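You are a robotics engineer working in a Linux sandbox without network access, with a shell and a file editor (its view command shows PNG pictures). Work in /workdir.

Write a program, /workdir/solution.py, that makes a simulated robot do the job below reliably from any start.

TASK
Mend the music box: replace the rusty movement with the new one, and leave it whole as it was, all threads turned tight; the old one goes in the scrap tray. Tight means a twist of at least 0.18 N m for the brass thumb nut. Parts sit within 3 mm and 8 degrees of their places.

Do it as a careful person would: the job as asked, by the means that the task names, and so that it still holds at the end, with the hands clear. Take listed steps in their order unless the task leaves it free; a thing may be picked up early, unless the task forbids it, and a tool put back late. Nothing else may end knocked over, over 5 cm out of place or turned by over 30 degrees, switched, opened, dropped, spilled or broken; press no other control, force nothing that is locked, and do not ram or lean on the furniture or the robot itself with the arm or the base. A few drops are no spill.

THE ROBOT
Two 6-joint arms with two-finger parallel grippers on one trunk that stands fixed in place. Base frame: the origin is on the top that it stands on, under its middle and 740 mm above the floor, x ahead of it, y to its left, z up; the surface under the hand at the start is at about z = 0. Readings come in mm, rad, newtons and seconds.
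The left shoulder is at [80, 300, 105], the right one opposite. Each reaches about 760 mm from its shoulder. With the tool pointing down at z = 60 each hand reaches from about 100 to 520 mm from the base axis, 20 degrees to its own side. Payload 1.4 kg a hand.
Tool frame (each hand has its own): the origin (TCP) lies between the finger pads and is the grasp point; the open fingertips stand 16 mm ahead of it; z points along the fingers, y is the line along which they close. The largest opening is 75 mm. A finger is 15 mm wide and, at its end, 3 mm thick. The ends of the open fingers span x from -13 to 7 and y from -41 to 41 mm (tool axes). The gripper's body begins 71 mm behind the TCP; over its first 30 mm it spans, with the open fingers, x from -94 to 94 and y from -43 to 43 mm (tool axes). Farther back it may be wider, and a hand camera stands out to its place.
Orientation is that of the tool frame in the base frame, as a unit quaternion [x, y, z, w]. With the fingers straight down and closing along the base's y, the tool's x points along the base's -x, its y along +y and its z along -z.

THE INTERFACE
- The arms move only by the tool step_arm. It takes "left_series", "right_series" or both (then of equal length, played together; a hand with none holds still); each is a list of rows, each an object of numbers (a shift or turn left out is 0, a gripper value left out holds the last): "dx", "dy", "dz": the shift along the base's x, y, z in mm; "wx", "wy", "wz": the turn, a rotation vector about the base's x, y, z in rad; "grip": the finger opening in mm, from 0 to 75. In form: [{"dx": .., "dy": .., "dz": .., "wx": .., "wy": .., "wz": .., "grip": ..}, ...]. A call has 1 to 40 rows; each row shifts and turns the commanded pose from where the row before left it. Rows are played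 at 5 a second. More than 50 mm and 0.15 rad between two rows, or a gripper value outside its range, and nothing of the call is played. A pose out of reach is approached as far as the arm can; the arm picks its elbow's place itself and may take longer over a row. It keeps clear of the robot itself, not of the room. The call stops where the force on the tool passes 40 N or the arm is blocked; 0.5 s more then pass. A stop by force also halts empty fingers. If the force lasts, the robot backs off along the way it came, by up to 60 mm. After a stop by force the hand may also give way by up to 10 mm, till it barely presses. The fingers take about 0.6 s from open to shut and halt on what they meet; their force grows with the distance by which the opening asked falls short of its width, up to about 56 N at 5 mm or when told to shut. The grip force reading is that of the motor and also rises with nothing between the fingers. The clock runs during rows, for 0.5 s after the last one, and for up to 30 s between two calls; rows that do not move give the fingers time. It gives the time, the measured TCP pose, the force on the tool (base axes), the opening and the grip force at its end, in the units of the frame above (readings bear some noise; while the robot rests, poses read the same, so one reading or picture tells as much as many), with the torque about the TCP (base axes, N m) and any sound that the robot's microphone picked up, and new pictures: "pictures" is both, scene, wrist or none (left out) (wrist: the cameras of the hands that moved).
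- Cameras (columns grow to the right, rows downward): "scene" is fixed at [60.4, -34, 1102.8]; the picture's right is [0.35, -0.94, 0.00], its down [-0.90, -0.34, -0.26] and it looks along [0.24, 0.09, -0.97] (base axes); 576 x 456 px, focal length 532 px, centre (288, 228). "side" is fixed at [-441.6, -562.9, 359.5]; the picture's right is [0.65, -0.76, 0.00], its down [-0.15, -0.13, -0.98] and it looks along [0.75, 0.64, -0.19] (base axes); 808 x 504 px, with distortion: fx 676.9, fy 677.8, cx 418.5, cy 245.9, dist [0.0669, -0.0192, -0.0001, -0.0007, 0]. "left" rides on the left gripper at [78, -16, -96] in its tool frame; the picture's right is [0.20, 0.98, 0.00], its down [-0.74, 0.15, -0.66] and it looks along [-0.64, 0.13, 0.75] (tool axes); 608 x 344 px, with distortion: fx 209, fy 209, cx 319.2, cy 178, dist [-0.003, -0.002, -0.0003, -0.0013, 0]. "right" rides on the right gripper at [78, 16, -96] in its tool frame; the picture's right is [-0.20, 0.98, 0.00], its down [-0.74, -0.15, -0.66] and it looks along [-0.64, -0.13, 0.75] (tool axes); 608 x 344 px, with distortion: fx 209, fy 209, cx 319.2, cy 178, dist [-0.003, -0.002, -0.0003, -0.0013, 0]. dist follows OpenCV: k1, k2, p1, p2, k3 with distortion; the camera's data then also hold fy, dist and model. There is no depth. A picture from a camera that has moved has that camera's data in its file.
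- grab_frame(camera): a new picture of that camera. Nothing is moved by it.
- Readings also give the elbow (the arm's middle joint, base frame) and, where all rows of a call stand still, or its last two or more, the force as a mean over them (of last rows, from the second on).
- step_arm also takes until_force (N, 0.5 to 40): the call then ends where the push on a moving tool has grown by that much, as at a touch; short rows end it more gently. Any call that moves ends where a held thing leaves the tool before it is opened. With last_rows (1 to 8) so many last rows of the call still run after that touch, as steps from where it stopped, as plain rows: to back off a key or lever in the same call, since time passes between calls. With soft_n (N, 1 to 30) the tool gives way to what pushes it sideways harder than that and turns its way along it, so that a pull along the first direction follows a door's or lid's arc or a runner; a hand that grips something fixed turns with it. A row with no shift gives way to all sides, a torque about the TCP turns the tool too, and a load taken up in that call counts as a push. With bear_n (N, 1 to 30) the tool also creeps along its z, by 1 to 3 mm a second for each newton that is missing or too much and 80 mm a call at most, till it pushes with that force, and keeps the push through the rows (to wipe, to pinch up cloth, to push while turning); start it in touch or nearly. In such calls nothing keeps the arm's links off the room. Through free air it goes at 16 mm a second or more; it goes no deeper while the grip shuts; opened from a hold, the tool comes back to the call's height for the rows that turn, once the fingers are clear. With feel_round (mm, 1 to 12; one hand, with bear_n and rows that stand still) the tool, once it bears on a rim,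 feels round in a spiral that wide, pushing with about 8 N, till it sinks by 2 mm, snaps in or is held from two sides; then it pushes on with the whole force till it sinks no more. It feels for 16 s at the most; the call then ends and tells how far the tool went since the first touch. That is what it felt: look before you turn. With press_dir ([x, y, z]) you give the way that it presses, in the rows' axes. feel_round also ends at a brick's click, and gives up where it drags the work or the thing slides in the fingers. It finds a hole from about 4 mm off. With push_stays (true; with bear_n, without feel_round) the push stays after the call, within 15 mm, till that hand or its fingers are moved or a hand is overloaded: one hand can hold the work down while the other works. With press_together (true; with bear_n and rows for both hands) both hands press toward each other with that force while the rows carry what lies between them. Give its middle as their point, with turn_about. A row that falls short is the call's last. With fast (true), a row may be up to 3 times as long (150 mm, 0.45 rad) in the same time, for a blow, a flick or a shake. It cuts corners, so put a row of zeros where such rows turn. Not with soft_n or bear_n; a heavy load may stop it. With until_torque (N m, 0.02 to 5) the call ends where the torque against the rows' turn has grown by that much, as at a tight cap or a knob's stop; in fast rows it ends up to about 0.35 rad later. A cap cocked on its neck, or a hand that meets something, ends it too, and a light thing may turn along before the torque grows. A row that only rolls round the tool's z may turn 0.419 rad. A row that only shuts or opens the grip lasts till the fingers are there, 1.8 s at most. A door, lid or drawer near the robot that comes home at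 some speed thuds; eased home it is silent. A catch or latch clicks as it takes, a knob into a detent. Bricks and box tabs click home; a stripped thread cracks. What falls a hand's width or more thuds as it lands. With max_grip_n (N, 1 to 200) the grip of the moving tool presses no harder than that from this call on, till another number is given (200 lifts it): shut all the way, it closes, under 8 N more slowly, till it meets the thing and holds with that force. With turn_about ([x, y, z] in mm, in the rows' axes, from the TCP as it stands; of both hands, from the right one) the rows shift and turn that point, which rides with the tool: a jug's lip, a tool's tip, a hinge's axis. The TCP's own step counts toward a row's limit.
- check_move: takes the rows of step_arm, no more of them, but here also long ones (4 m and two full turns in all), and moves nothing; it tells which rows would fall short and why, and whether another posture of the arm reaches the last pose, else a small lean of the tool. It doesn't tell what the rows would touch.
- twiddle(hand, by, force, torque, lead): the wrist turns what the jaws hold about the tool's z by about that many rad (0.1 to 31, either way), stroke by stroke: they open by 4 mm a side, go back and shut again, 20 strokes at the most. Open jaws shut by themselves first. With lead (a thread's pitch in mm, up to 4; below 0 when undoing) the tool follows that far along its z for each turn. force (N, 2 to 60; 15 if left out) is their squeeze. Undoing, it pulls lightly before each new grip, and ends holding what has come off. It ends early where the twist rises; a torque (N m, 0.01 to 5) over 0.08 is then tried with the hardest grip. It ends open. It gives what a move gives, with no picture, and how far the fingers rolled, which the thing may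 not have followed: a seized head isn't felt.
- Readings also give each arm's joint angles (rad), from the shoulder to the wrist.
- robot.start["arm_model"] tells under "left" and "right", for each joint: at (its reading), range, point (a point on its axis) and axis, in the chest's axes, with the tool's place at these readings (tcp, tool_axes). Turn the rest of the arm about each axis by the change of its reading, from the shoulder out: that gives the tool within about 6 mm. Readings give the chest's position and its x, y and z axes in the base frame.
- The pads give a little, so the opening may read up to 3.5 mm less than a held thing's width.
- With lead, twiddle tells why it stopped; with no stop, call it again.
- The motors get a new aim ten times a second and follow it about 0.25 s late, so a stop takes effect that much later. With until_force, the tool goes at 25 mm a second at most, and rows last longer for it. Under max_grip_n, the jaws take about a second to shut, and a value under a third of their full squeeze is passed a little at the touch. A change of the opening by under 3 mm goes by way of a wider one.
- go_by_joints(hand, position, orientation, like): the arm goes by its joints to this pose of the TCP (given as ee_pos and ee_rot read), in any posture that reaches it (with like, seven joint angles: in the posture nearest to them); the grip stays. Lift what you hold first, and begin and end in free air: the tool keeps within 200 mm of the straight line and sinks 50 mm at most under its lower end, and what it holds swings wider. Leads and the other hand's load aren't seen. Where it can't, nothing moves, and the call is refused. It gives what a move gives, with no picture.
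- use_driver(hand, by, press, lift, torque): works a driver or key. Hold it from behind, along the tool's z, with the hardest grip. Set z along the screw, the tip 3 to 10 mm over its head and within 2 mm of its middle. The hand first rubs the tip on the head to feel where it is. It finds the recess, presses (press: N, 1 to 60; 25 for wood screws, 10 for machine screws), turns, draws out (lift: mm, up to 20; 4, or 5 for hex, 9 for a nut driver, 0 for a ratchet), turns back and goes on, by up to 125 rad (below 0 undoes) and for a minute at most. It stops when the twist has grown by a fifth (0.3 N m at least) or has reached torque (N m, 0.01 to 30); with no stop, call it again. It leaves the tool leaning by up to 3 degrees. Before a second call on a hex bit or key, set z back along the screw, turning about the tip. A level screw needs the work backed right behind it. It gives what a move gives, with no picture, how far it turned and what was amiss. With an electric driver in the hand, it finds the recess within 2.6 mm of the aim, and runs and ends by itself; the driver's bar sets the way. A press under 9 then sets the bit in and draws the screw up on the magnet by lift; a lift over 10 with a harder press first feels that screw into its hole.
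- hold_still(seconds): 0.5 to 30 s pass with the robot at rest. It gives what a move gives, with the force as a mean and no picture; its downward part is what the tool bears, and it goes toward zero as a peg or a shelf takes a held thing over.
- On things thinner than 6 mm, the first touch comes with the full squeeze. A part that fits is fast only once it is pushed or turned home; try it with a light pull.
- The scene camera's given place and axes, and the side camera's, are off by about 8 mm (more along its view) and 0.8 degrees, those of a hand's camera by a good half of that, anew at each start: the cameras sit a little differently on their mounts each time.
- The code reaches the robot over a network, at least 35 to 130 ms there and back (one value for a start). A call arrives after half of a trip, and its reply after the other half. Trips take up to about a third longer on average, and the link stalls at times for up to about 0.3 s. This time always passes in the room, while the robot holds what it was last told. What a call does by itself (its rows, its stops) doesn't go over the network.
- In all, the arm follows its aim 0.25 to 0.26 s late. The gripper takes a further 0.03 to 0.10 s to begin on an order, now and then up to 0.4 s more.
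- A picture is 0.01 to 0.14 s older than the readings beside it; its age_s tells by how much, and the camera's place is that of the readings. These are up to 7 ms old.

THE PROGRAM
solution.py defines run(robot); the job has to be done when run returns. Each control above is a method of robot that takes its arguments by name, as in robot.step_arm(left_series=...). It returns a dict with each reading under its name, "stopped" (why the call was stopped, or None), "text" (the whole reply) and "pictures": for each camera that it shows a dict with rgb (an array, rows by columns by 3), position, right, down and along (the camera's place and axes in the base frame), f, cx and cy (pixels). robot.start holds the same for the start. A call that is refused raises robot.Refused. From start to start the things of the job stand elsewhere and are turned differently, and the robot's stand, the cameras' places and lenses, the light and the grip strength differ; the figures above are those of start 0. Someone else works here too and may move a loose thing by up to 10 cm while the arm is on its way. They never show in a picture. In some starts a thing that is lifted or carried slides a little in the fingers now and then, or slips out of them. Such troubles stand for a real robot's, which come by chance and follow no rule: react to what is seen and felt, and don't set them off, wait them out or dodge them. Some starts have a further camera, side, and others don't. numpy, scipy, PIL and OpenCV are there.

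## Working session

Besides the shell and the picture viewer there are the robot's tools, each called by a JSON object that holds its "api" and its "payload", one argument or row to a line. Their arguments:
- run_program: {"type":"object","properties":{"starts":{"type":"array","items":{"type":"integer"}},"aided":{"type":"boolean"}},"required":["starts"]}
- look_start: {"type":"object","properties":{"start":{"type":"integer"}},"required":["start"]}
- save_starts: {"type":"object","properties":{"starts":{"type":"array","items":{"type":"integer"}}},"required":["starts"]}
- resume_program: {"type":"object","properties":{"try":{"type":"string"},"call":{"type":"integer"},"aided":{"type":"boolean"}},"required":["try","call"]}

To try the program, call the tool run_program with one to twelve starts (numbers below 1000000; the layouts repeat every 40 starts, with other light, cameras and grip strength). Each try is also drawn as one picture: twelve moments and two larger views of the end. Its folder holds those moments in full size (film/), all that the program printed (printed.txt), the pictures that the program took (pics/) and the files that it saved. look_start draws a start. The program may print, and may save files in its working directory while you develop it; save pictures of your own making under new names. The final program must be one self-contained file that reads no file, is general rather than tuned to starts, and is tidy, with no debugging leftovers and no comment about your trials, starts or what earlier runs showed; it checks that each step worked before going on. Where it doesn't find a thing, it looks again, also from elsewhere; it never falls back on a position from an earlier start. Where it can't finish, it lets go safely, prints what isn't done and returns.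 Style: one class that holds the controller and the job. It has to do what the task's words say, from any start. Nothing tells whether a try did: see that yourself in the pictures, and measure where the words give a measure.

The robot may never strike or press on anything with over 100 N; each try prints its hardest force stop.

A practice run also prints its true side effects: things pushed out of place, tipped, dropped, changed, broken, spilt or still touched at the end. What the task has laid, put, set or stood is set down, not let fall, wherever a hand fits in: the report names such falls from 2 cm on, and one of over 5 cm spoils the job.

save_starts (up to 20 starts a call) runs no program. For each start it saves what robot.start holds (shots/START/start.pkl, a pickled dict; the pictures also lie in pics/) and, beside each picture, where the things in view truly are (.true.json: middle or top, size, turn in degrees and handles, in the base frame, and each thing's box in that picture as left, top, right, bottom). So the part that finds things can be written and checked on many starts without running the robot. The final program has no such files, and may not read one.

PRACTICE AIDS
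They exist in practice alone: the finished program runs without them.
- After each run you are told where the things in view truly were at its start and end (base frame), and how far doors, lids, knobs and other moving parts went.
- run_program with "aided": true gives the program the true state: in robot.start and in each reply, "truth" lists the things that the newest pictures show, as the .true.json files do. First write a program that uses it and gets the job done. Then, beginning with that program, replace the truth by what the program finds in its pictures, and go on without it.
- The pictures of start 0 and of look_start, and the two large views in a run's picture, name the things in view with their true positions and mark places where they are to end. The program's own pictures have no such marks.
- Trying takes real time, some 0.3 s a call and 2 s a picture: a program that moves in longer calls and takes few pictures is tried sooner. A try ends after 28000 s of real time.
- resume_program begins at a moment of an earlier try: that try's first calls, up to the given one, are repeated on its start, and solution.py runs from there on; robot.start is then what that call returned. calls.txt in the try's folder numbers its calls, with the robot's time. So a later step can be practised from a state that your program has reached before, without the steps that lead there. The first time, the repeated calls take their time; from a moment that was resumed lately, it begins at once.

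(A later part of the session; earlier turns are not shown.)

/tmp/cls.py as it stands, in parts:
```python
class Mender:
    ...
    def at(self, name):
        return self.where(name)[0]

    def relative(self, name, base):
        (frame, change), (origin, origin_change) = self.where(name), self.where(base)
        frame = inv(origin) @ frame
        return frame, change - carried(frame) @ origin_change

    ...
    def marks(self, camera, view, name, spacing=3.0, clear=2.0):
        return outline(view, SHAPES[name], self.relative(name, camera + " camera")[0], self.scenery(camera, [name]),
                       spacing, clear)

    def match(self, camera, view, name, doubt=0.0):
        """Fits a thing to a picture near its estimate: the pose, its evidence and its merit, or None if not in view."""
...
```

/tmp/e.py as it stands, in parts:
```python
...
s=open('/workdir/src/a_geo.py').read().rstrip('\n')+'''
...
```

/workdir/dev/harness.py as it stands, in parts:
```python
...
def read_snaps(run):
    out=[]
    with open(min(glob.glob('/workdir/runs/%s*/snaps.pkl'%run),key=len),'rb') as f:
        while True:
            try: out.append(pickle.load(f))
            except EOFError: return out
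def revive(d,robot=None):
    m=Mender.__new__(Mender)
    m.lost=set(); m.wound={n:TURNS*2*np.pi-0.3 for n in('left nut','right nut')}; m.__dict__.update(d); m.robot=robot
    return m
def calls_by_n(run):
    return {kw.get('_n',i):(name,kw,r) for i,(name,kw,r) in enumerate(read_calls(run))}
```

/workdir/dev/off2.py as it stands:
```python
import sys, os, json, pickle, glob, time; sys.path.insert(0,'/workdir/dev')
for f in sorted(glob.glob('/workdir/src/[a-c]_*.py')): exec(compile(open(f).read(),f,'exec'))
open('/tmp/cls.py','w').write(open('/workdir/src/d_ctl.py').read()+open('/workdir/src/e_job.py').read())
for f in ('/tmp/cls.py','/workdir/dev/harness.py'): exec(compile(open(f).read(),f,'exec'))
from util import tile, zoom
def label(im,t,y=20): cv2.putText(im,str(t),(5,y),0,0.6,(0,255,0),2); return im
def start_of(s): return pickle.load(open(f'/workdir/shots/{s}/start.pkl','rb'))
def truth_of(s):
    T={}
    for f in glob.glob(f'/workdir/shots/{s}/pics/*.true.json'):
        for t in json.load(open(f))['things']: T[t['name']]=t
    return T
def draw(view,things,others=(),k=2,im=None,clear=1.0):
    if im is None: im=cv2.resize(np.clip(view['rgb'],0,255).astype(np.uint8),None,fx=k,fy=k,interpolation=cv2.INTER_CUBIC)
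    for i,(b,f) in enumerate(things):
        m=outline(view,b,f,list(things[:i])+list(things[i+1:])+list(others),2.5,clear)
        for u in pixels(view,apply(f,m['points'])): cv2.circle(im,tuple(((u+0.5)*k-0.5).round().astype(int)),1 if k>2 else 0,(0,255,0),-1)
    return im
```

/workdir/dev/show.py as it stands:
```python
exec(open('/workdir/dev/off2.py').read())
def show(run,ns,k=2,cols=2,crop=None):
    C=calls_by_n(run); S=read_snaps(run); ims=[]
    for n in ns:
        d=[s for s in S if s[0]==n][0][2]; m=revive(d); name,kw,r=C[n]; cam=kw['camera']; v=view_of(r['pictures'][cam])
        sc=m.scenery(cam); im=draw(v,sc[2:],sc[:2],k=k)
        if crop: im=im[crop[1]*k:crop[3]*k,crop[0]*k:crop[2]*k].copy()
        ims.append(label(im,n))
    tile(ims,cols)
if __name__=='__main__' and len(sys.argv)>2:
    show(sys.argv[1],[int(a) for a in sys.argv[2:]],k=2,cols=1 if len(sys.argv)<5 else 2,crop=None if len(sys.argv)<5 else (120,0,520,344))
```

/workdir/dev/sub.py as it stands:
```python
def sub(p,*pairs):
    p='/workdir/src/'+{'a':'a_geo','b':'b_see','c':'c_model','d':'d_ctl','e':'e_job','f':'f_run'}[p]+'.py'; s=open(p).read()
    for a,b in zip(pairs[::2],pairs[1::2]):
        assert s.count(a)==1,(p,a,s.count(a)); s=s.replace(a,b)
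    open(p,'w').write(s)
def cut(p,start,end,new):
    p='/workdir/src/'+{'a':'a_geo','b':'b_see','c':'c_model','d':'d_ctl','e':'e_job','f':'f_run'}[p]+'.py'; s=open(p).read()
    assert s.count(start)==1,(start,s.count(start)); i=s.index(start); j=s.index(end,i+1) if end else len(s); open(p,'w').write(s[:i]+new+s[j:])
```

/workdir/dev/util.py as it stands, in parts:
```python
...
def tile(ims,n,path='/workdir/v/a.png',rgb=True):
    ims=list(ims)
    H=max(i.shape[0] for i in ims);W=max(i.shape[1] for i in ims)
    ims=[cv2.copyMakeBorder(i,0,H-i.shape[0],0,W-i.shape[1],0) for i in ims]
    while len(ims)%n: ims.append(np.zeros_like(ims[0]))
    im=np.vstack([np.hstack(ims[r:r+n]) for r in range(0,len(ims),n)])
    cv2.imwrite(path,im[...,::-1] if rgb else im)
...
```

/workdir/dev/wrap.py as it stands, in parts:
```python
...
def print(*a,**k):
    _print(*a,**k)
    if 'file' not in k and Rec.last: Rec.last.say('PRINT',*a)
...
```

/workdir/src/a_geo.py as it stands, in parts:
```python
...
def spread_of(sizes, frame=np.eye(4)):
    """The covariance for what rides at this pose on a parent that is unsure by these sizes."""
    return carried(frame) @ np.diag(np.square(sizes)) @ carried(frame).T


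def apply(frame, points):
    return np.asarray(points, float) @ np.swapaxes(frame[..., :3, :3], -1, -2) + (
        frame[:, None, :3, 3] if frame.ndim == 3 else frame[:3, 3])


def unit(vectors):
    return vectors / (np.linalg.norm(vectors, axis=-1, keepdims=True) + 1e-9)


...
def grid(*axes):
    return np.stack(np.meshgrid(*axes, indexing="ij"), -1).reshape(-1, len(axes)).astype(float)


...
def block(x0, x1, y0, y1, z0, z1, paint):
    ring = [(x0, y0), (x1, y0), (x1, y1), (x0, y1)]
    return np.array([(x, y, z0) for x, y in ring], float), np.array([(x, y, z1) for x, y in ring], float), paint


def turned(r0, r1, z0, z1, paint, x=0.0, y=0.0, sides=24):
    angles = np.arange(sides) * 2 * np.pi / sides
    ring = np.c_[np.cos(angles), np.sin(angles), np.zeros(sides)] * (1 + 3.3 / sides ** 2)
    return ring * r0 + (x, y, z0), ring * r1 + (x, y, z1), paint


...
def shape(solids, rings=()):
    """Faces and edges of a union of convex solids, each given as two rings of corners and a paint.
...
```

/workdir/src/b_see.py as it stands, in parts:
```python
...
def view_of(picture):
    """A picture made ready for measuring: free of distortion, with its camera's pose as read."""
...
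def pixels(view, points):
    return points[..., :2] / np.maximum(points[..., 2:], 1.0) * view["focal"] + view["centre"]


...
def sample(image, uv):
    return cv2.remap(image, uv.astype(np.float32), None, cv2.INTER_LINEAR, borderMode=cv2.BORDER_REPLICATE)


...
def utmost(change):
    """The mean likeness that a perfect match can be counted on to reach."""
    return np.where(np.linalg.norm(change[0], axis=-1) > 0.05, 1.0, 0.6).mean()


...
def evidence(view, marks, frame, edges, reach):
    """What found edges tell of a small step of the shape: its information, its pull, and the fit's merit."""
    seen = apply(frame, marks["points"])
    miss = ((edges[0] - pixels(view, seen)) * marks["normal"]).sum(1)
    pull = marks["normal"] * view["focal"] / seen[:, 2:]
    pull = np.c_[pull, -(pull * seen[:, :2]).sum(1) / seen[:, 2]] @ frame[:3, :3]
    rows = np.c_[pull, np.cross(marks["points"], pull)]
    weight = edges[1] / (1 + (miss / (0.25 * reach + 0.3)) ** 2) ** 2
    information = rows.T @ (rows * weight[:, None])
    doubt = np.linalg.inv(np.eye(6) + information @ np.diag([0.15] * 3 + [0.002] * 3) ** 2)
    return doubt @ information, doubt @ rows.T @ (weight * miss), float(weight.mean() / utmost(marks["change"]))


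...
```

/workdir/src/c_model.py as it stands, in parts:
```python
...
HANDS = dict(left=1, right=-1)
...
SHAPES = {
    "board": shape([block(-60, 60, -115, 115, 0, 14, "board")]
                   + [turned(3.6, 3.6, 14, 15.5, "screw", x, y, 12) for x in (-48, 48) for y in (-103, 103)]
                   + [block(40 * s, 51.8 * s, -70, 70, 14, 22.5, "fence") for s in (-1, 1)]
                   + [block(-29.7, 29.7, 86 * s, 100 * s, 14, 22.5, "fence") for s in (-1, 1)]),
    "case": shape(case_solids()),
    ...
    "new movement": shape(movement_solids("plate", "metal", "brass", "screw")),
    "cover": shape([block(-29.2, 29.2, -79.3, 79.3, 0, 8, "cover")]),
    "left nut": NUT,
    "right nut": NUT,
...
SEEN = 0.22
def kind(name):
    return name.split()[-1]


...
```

View /workdir/v/a.png

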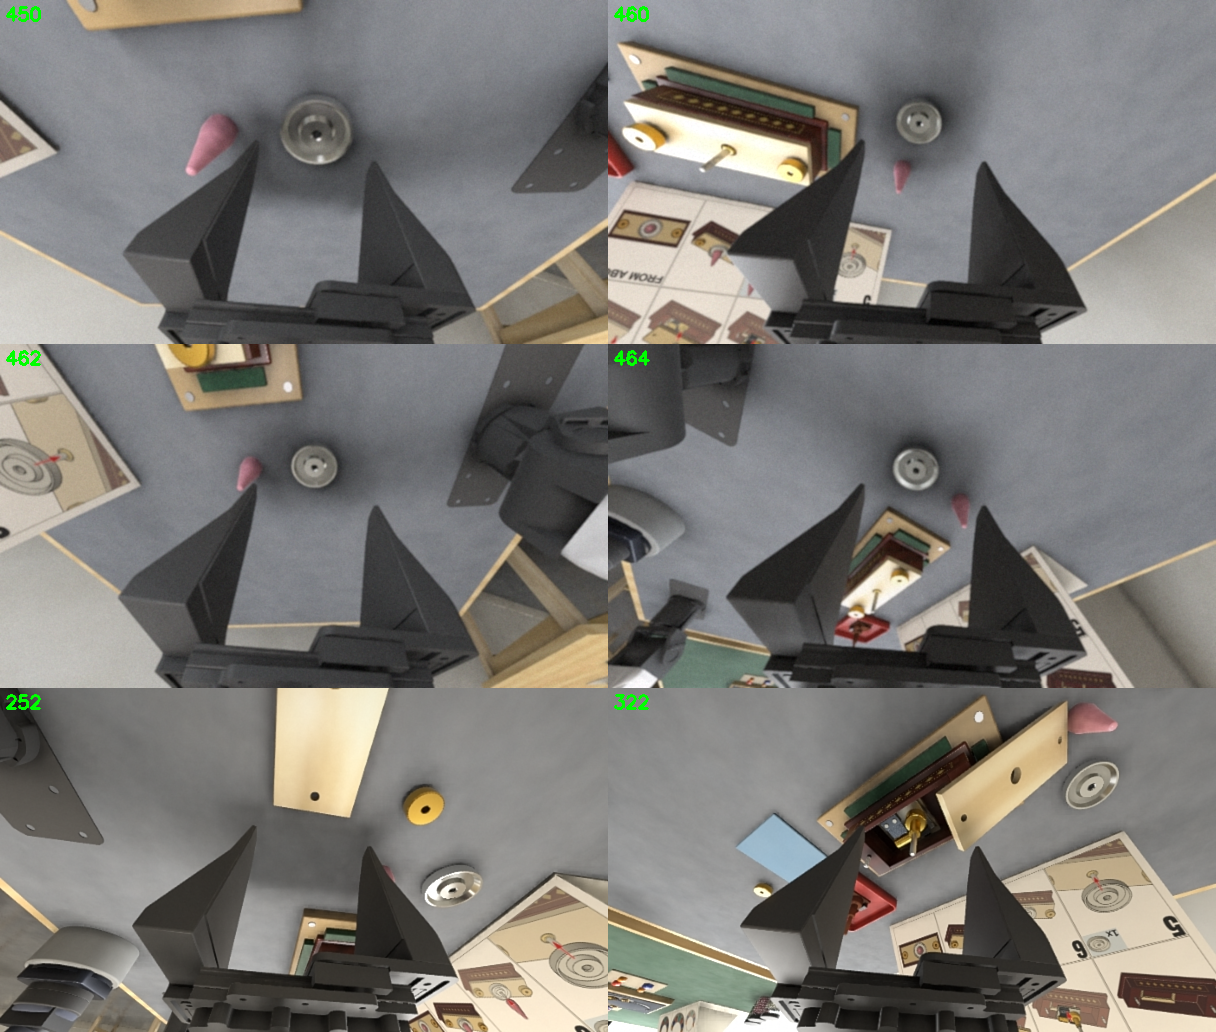

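```bash
cd /workdir; export OMP_NUM_THREADS=1 OPENBLAS_NUM_THREADS=1; cp -r src dev/old/src_024; cat > /tmp/s.py <<'E'
exec(open('/workdir/dev/off2.py').read())
import collections
_ev=evidence
def evidence(view,marks,frame,edges,reach):
    r=_ev(view,marks,frame,edges,reach)
    seen = apply(frame, marks["points"])
    miss = ((edges[0] - pixels(view, seen)) * marks["normal"]).sum(1)
    pull = marks["normal"] * view["focal"] / seen[:, 2:]
    pull = np.c_[pull, -(pull * seen[:, :2]).sum(1) / seen[:, 2]] @ frame[:3, :3]
    weight = edges[1] / (1 + (miss / (0.25 * reach + 0.3)) ** 2) ** 2
    u=unit(pull[:,:2])**2
    evidence.last=(weight@u/(u.sum(0)+1e-9)/utmost(marks['change']),u.sum(0))
    return r
R=collections.defaultdict(list)
for run in sys.argv[1:]:
    C=calls_by_n(run); S=read_snaps(run)
    for n,tag,d in S:
        if tag!='look': continue
        m=revive(d); name,kw,r=C[n]
        if name!='grab_frame': continue
        cam=kw['camera']; root=m.root('cover')
        if root=='cover' and np.linalg.norm(m.at('cover')[:2,3]-m.at(cam)[:2,3])>50: continue
        if root=='board' and n%3: continue
        v=view_of(r['pictures'][cam]); f=m.match(cam,v,'cover')
        if not f: continue
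        root='loose' if root=='cover' else 'hand' if root in HANDS else root
        R[root].append((f[3],*evidence.last[0],*evidence.last[1]))
        if root!='board' and (evidence.last[0].min()<0.3): print(run,n,root,'%.2f'%f[3],*evidence.last)
for k,a in R.items():
    a=np.array(a); print(k,len(a)); print(np.percentile(a,[0,5,25,50,100],axis=0))
E
python3 /tmp/s.py 024_start47 024_start46 024_start3 024_start30 024_start44 024_start45 024_start48 024_start50 024_start51 024_start53 024_start55
```

```text
024_start47 194 hand 0.55 [0.74 0.13] [101.  46.]
024_start47 196 hand 0.61 [0.89 0.  ] [103.  47.]
024_start47 252 loose 0.34 [0.39 0.  ] [136.  19.]
024_start47 254 loose 0.47 [0.48 0.  ] [134.   3.]
024_start47 260 hand 0.40 [0.58 0.01] [102.  46.]
024_start47 262 hand 0.53 [0.55 0.  ] [100.   4.]
024_start47 264 hand 0.40 [0.58 0.05] [101.  49.]
024_start47 269 hand 0.39 [0.58 0.  ] [100.  50.]
024_start47 276 hand 0.49 [0.59 0.04] [99. 23.]
024_start47 286 hand 0.48 [0.5 0. ] [66.  3.]
024_start47 291 hand 0.35 [0.46 0.  ] [65. 20.]
024_start47 322 loose 0.09 [0.08 0.15] [123.  20.]
024_start47 332 hand 0.44 [0.45 0.02] [90.  2.]
024_start47 334 hand 0.80 [0.81 0.03] [93.  2.]
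024_start55 255 hand 0.86 [0.87 0.  ] [100.38   0.62]
024_start55 257 hand 0.69 [0.7  0.11] [100.4   0.6]
024_start55 259 hand 0.59 [0.64 0.26] [74.42 10.58]
024_start55 260 hand 0.60 [0.65 0.28] [77. 12.]
024_start55 267 hand 0.55 [0.7  0.26] [102.  52.]
board 188
[[  0.01   0.01   0.     0.     0.  ]
 [  0.36   0.27   0.24   7.31   5.  ]
 [  0.56   0.52   0.54  40.62  11.85]
 [  0.64   0.63   0.67 102.03  24.17]
 [  0.84   0.94   1.01 266.57 134.81]]
hand 96
[[  0.35   0.4    0.    35.     0.  ]
 [  0.43   0.51   0.    64.75   0.  ]
 [  0.65   0.66   0.65  92.5    0.99]
 [  0.73   0.73   0.76 101.     6.  ]
 [  0.91   0.9    0.95 127.    70.  ]]
loose 36
[[  0.09   0.08   0.   123.     0.  ]
 [  0.44   0.46   0.11 127.02   0.75]
 [  0.87   0.88   0.73 136.    17.75]
 [  0.89   0.9    0.8  140.    20.  ]
 [  0.91   0.92   0.96 167.    73.  ]]
```

```bash
cd /workdir; export OMP_NUM_THREADS=1 OPENBLAS_NUM_THREADS=1; cat > /tmp/s.py <<'E'
exec(open('/workdir/dev/off2.py').read())
exec(open('/workdir/dev/show.py').read().split('\n',1)[1].split('if __name__')[0])
show('024_start47',[194,196,200,254,332,334],k=1,cols=2)
E
grep -a -A2 "^19[0-9] grab\|^20[0-9] grab" runs/024_start47/trace.txt | cut -c1-200 | grep -v step_arm; python3 /tmp/s.py
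```

```text
194 grab_frame {'camera': 'left'}
    look board 0.44 cover 0.70 | tool [  2.1  -4.6 119. ] held [  2.2  -2.2 101.9] in hand [ 2.6  0.1 17.1] tilt 0.4
    truth cover [([341.0, 27.0, 106.0], -90.0, 0, 102.0)] est [330.8  33.6 101.8] -0 board [328.1  35.5]
--
196 grab_frame {'camera': 'left'}
    look cover 0.87 | tool [-67.5 237.8  33.2] held [-67.4 240.4  16. ] in hand [ 2.6  0.2 17.2] tilt 0.4
    truth cover [([273.0, 267.0, 19.0], -91.0, 0, 15.0)] est [259.2 275.5  15.8] -0 board [328.1  35.5]
--
200 grab_frame {'camera': 'left'}
    look cover 0.88 | tool [-70.1 235.8  38.5]
    truth cover [([273.0, 266.0, 4.0], -90.0, 0, 0.0)] est [257.8 272.1   0. ] -0 board [328.   35.7]
--
203 grab_frame {'camera': 'right'}
    look board 0.51 case 0.22 rusty 0.13 | tool [  0.5   1.5 123.3]
205 grab_frame {'camera': 'right'}
    look board 0.45 case 0.18 rusty 0.14 | tool [ 2.5 -1.7 60.8]
```

View /workdir/v/a.png

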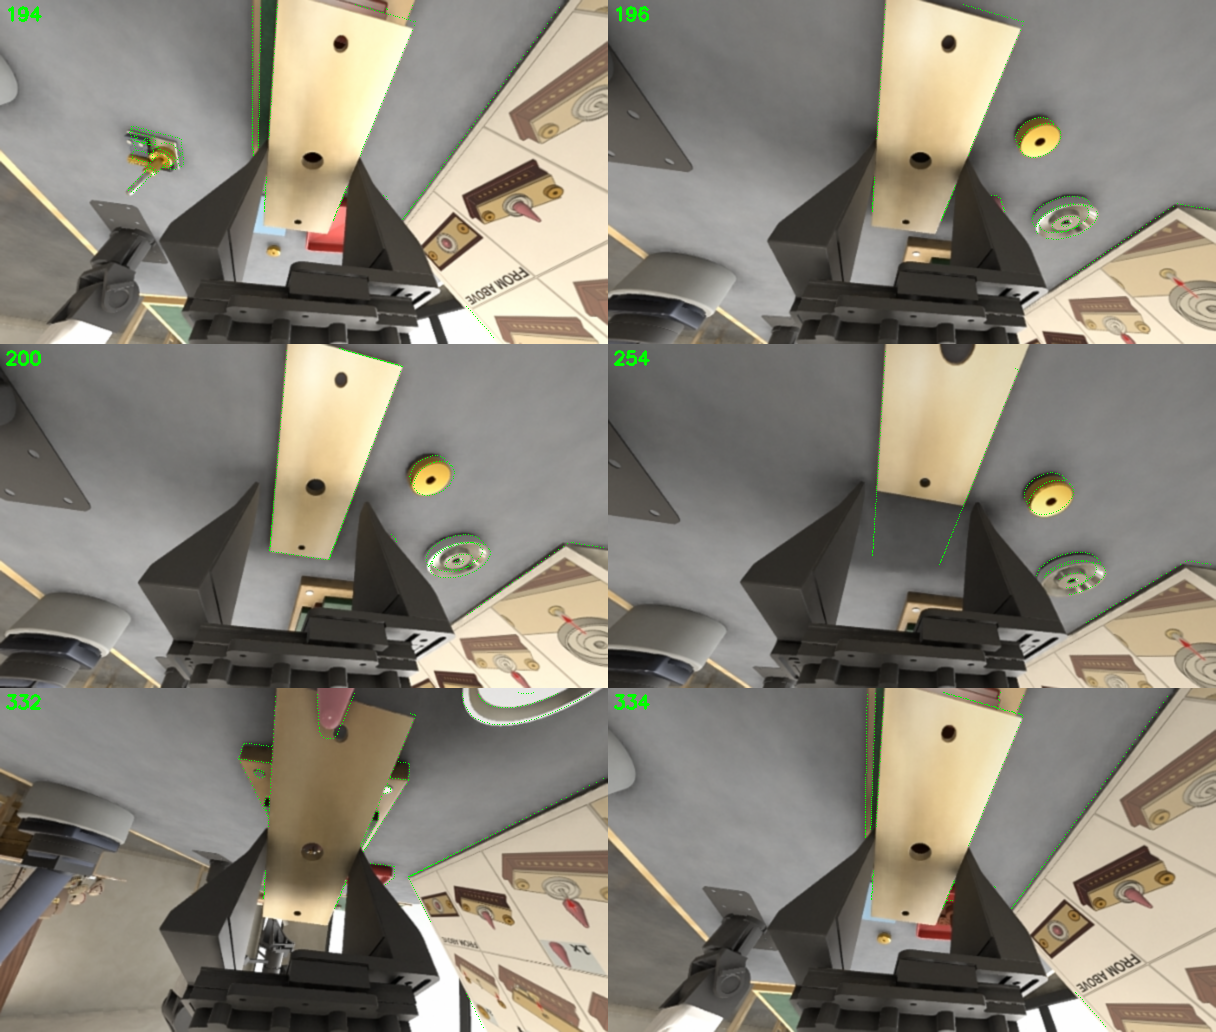

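```bash
cd /workdir; export OMP_NUM_THREADS=1 OPENBLAS_NUM_THREADS=1; cat > /tmp/s.py <<'E'
exec(open('/workdir/dev/off2.py').read())
ims=[]
for run,n in (('024_start47',200),('024_start3',None),('024_start50',None),('024_start55',None)):
    C=calls_by_n(run); S=read_snaps(run)
    if n is None: n=[s[0] for s in S if s[1]=='look' and s[2]['parent'].get('cover',0) is None][0]
    d=[s for s in S if s[0]==n][0][2]; m=revive(d); cam=C[n][1]['camera']; v=view_of(C[n][2]['pictures'][cam])
    f=m.relative('cover',cam+' camera')[0]; row=[]
    for y in (-67,0,67):
        g=grid(np.arange(-12,12,0.1),np.arange(-12,12,0.1)+y,[8]); uv=pixels(v,apply(f,g)).reshape(240,240,2)
        im=np.clip(sample(v['rgb'],uv),0,255).astype(np.uint8); gr=im.mean(2); mk=gr<(np.median(gr)+gr.min())/2
        print(run,y,'r %.2f'%(np.sqrt(mk.sum()/np.pi)/10),(np.argwhere(mk).mean(0)/10-12).round(2),im[mk].mean(0).round(),np.median(im.reshape(-1,3),0)); row.append(im)
    ims+=row
tile(ims,6)
E
python3 /tmp/s.py
```

```text
024_start47 -67 r 2.93 [ 0.04 -0.43] [60. 49. 30.] [187. 165. 127.]
024_start47 0 r 6.89 [ 0.05 -0.44] [47. 40. 29.] [167. 145. 104.]
024_start47 67 r 3.37 [0.18 0.1 ] [90. 79. 66.] [254. 239. 199.]
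024_start3 -67 r 2.98 [-0.11 -0.6 ] [52. 43. 27.] [172. 158. 127.]
024_start3 0 r 7.05 [-0.04 -0.09] [37. 34. 29.] [148. 132. 102.]
024_start3 67 r 3.29 [-0.03  0.19] [55. 53. 48.] [213. 196. 162.]
024_start50 -67 r 2.86 [-0.34 -0.2 ] [54. 42. 27.] [147. 126.  98.]
024_start50 0 r 7.01 [-0.01 -0.12] [39. 34. 28.] [133. 114.  86.]
024_start50 67 r 3.25 [-0.1   0.26] [48. 42. 35.] [188. 163. 127.]
024_start55 -67 r 3.06 [-0.11 -0.32] [52. 40. 21.] [137. 118.  85.]
024_start55 0 r 6.90 [-0.1  -0.45] [33. 28. 20.] [134. 114.  79.]
024_start55 67 r 3.28 [-0.03 -0.22] [54. 48. 38.] [183. 162. 124.]
```

```bash
cd /workdir; export OMP_NUM_THREADS=1 OPENBLAS_NUM_THREADS=1; cat > /tmp/p.py <<'E'
exec(open('/workdir/dev/sub.py').read())
sub('c','''shape([block(-29.2, 29.2, -79.3, 79.3, 0, 8, "cover")]),''','''shape([block(-29.2, 29.2, -79.3, 79.3, 0, 8, "cover")]
                   + [turned(size, size, 4, 8.03, "dark", 0, y, 12) for size, y in ((3.2, -67), (6.9, 0), (3.2, 67))]),''')
sub('b','''    """What found edges tell of a small step of the shape: its information, its pull, and the fit's merit."""''',
'''    """What found edges tell of a small step of the shape: its information, its pull, and the fit's merit,
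    which is low unless edges bear it out both along the shape and across it."""''',
'''    return doubt @ information, doubt @ rows.T @ (weight * miss), float(weight.mean() / utmost(marks["change"]))''',
'''    shares = unit(pull[:, :2]) ** 2
    merit = min(weight.mean(), 2 * ((weight @ shares + 2 * weight.mean()) / (shares.sum(0) + 2)).min())
    return doubt @ information, doubt @ rows.T @ (weight * miss), float(merit / utmost(marks["change"]))''')
E
python3 /tmp/p.py; cat > /tmp/s.py <<'E'
exec(open('/workdir/dev/off2.py').read())
import collections
_ev=evidence
def evidence(view,marks,frame,edges,reach):
    r=_ev(view,marks,frame,edges,reach)
    seen = apply(frame, marks["points"])
    miss = ((edges[0] - pixels(view, seen)) * marks["normal"]).sum(1)
    weight = edges[1] / (1 + (miss / (0.25 * reach + 0.3)) ** 2) ** 2
    evidence.last=weight.mean()/utmost(marks['change'])
    return r
R=collections.defaultdict(list)
for run in sys.argv[1:]:
    C=calls_by_n(run); S=read_snaps(run)
    for n,tag,d in S:
        if tag!='look': continue
        m=revive(d); name,kw,r=C[n]
        if name!='grab_frame': continue
        cam=kw['camera']; v=view_of(r['pictures'][cam])
        for th in SHAPES:
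            if th not in m.frames or th in('mat','leaflet','tray'): continue
            root=m.root(th)
            if root==th and th!='board' and np.linalg.norm(m.at(th)[:2,3]-m.at(cam)[:2,3])>50: continue
            if root=='board' and n%4: continue
            f=m.match(cam,v,th,spread_of([3,3,3,.02,.02,.02]) if th=='cover' and root!='board' else 0.0)
            if not f: continue
            root='loose' if root==th else 'hand' if root in HANDS else root
            R[kind(th),root].append((f[3],evidence.last))
            if th=='cover' and root!='board' and f[3]<0.45: print(run,n,root,'%.2f %.2f'%(f[3],evidence.last))
for k,a in sorted(R.items()):
    a=np.array(a); print(k,len(a),'lowered %d'%(a[:,0]<a[:,1]-1e-6).sum(),'lost %d'%((a[:,0]<SEEN)&(a[:,1]>SEEN)).sum(),np.percentile(a[:,0],[5,25,50]))
E
python3 /tmp/s.py 024_start47 024_start46 024_start3 024_start30 024_start44 024_start55
```

```text
024_start47 252 loose 0.05 0.34
024_start47 254 loose 0.32 0.41
024_start47 260 hand 0.38 0.47
024_start47 262 hand 0.08 0.32
024_start47 264 hand 0.35 0.44
024_start47 269 hand 0.39 0.45
024_start47 276 hand 0.37 0.43
024_start47 286 hand 0.07 0.32
024_start47 291 hand 0.34 0.36
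024_start47 322 loose 0.13 0.13
024_start47 332 hand 0.44 0.44
('board', 'loose') 144 lowered 2 lost 0 [0.31 0.42 0.51]
('case', 'board') 111 lowered 13 lost 0 [0.08 0.22 0.35]
('cone', 'board') 13 lowered 0 lost 0 [0.35 0.43 0.44]
('cone', 'hand') 32 lowered 0 lost 0 [0.47 0.53 0.68]
('cone', 'loose') 16 lowered 0 lost 0 [0.4  0.5  0.51]
('cover', 'board') 94 lowered 9 lost 0 [0.19 0.54 0.62]
('cover', 'hand') 56 lowered 7 lost 2 [0.35 0.59 0.66]
('cover', 'loose') 21 lowered 2 lost 1 [0.13 0.82 0.85]
('dish', 'board') 25 lowered 0 lost 0 [0.22 0.28 0.31]
('dish', 'hand') 32 lowered 0 lost 0 [0.33 0.34 0.37]
('dish', 'loose') 28 lowered 2 lost 0 [0.05 0.2  0.31]
('movement', 'board') 56 lowered 4 lost 0 [0.09 0.19 0.28]
('movement', 'hand') 56 lowered 3 lost 1 [0.16 0.33 0.45]
('movement', 'loose') 24 lowered 4 lost 0 [0.13 0.29 0.45]
('nut', 'board') 99 lowered 0 lost 0 [0.09 0.36 0.44]
('nut', 'hand') 72 lowered 0 lost 0 [0.37 0.43 0.47]
('nut', 'loose') 36 lowered 0 lost 0 [0.34 0.41 0.45]
```

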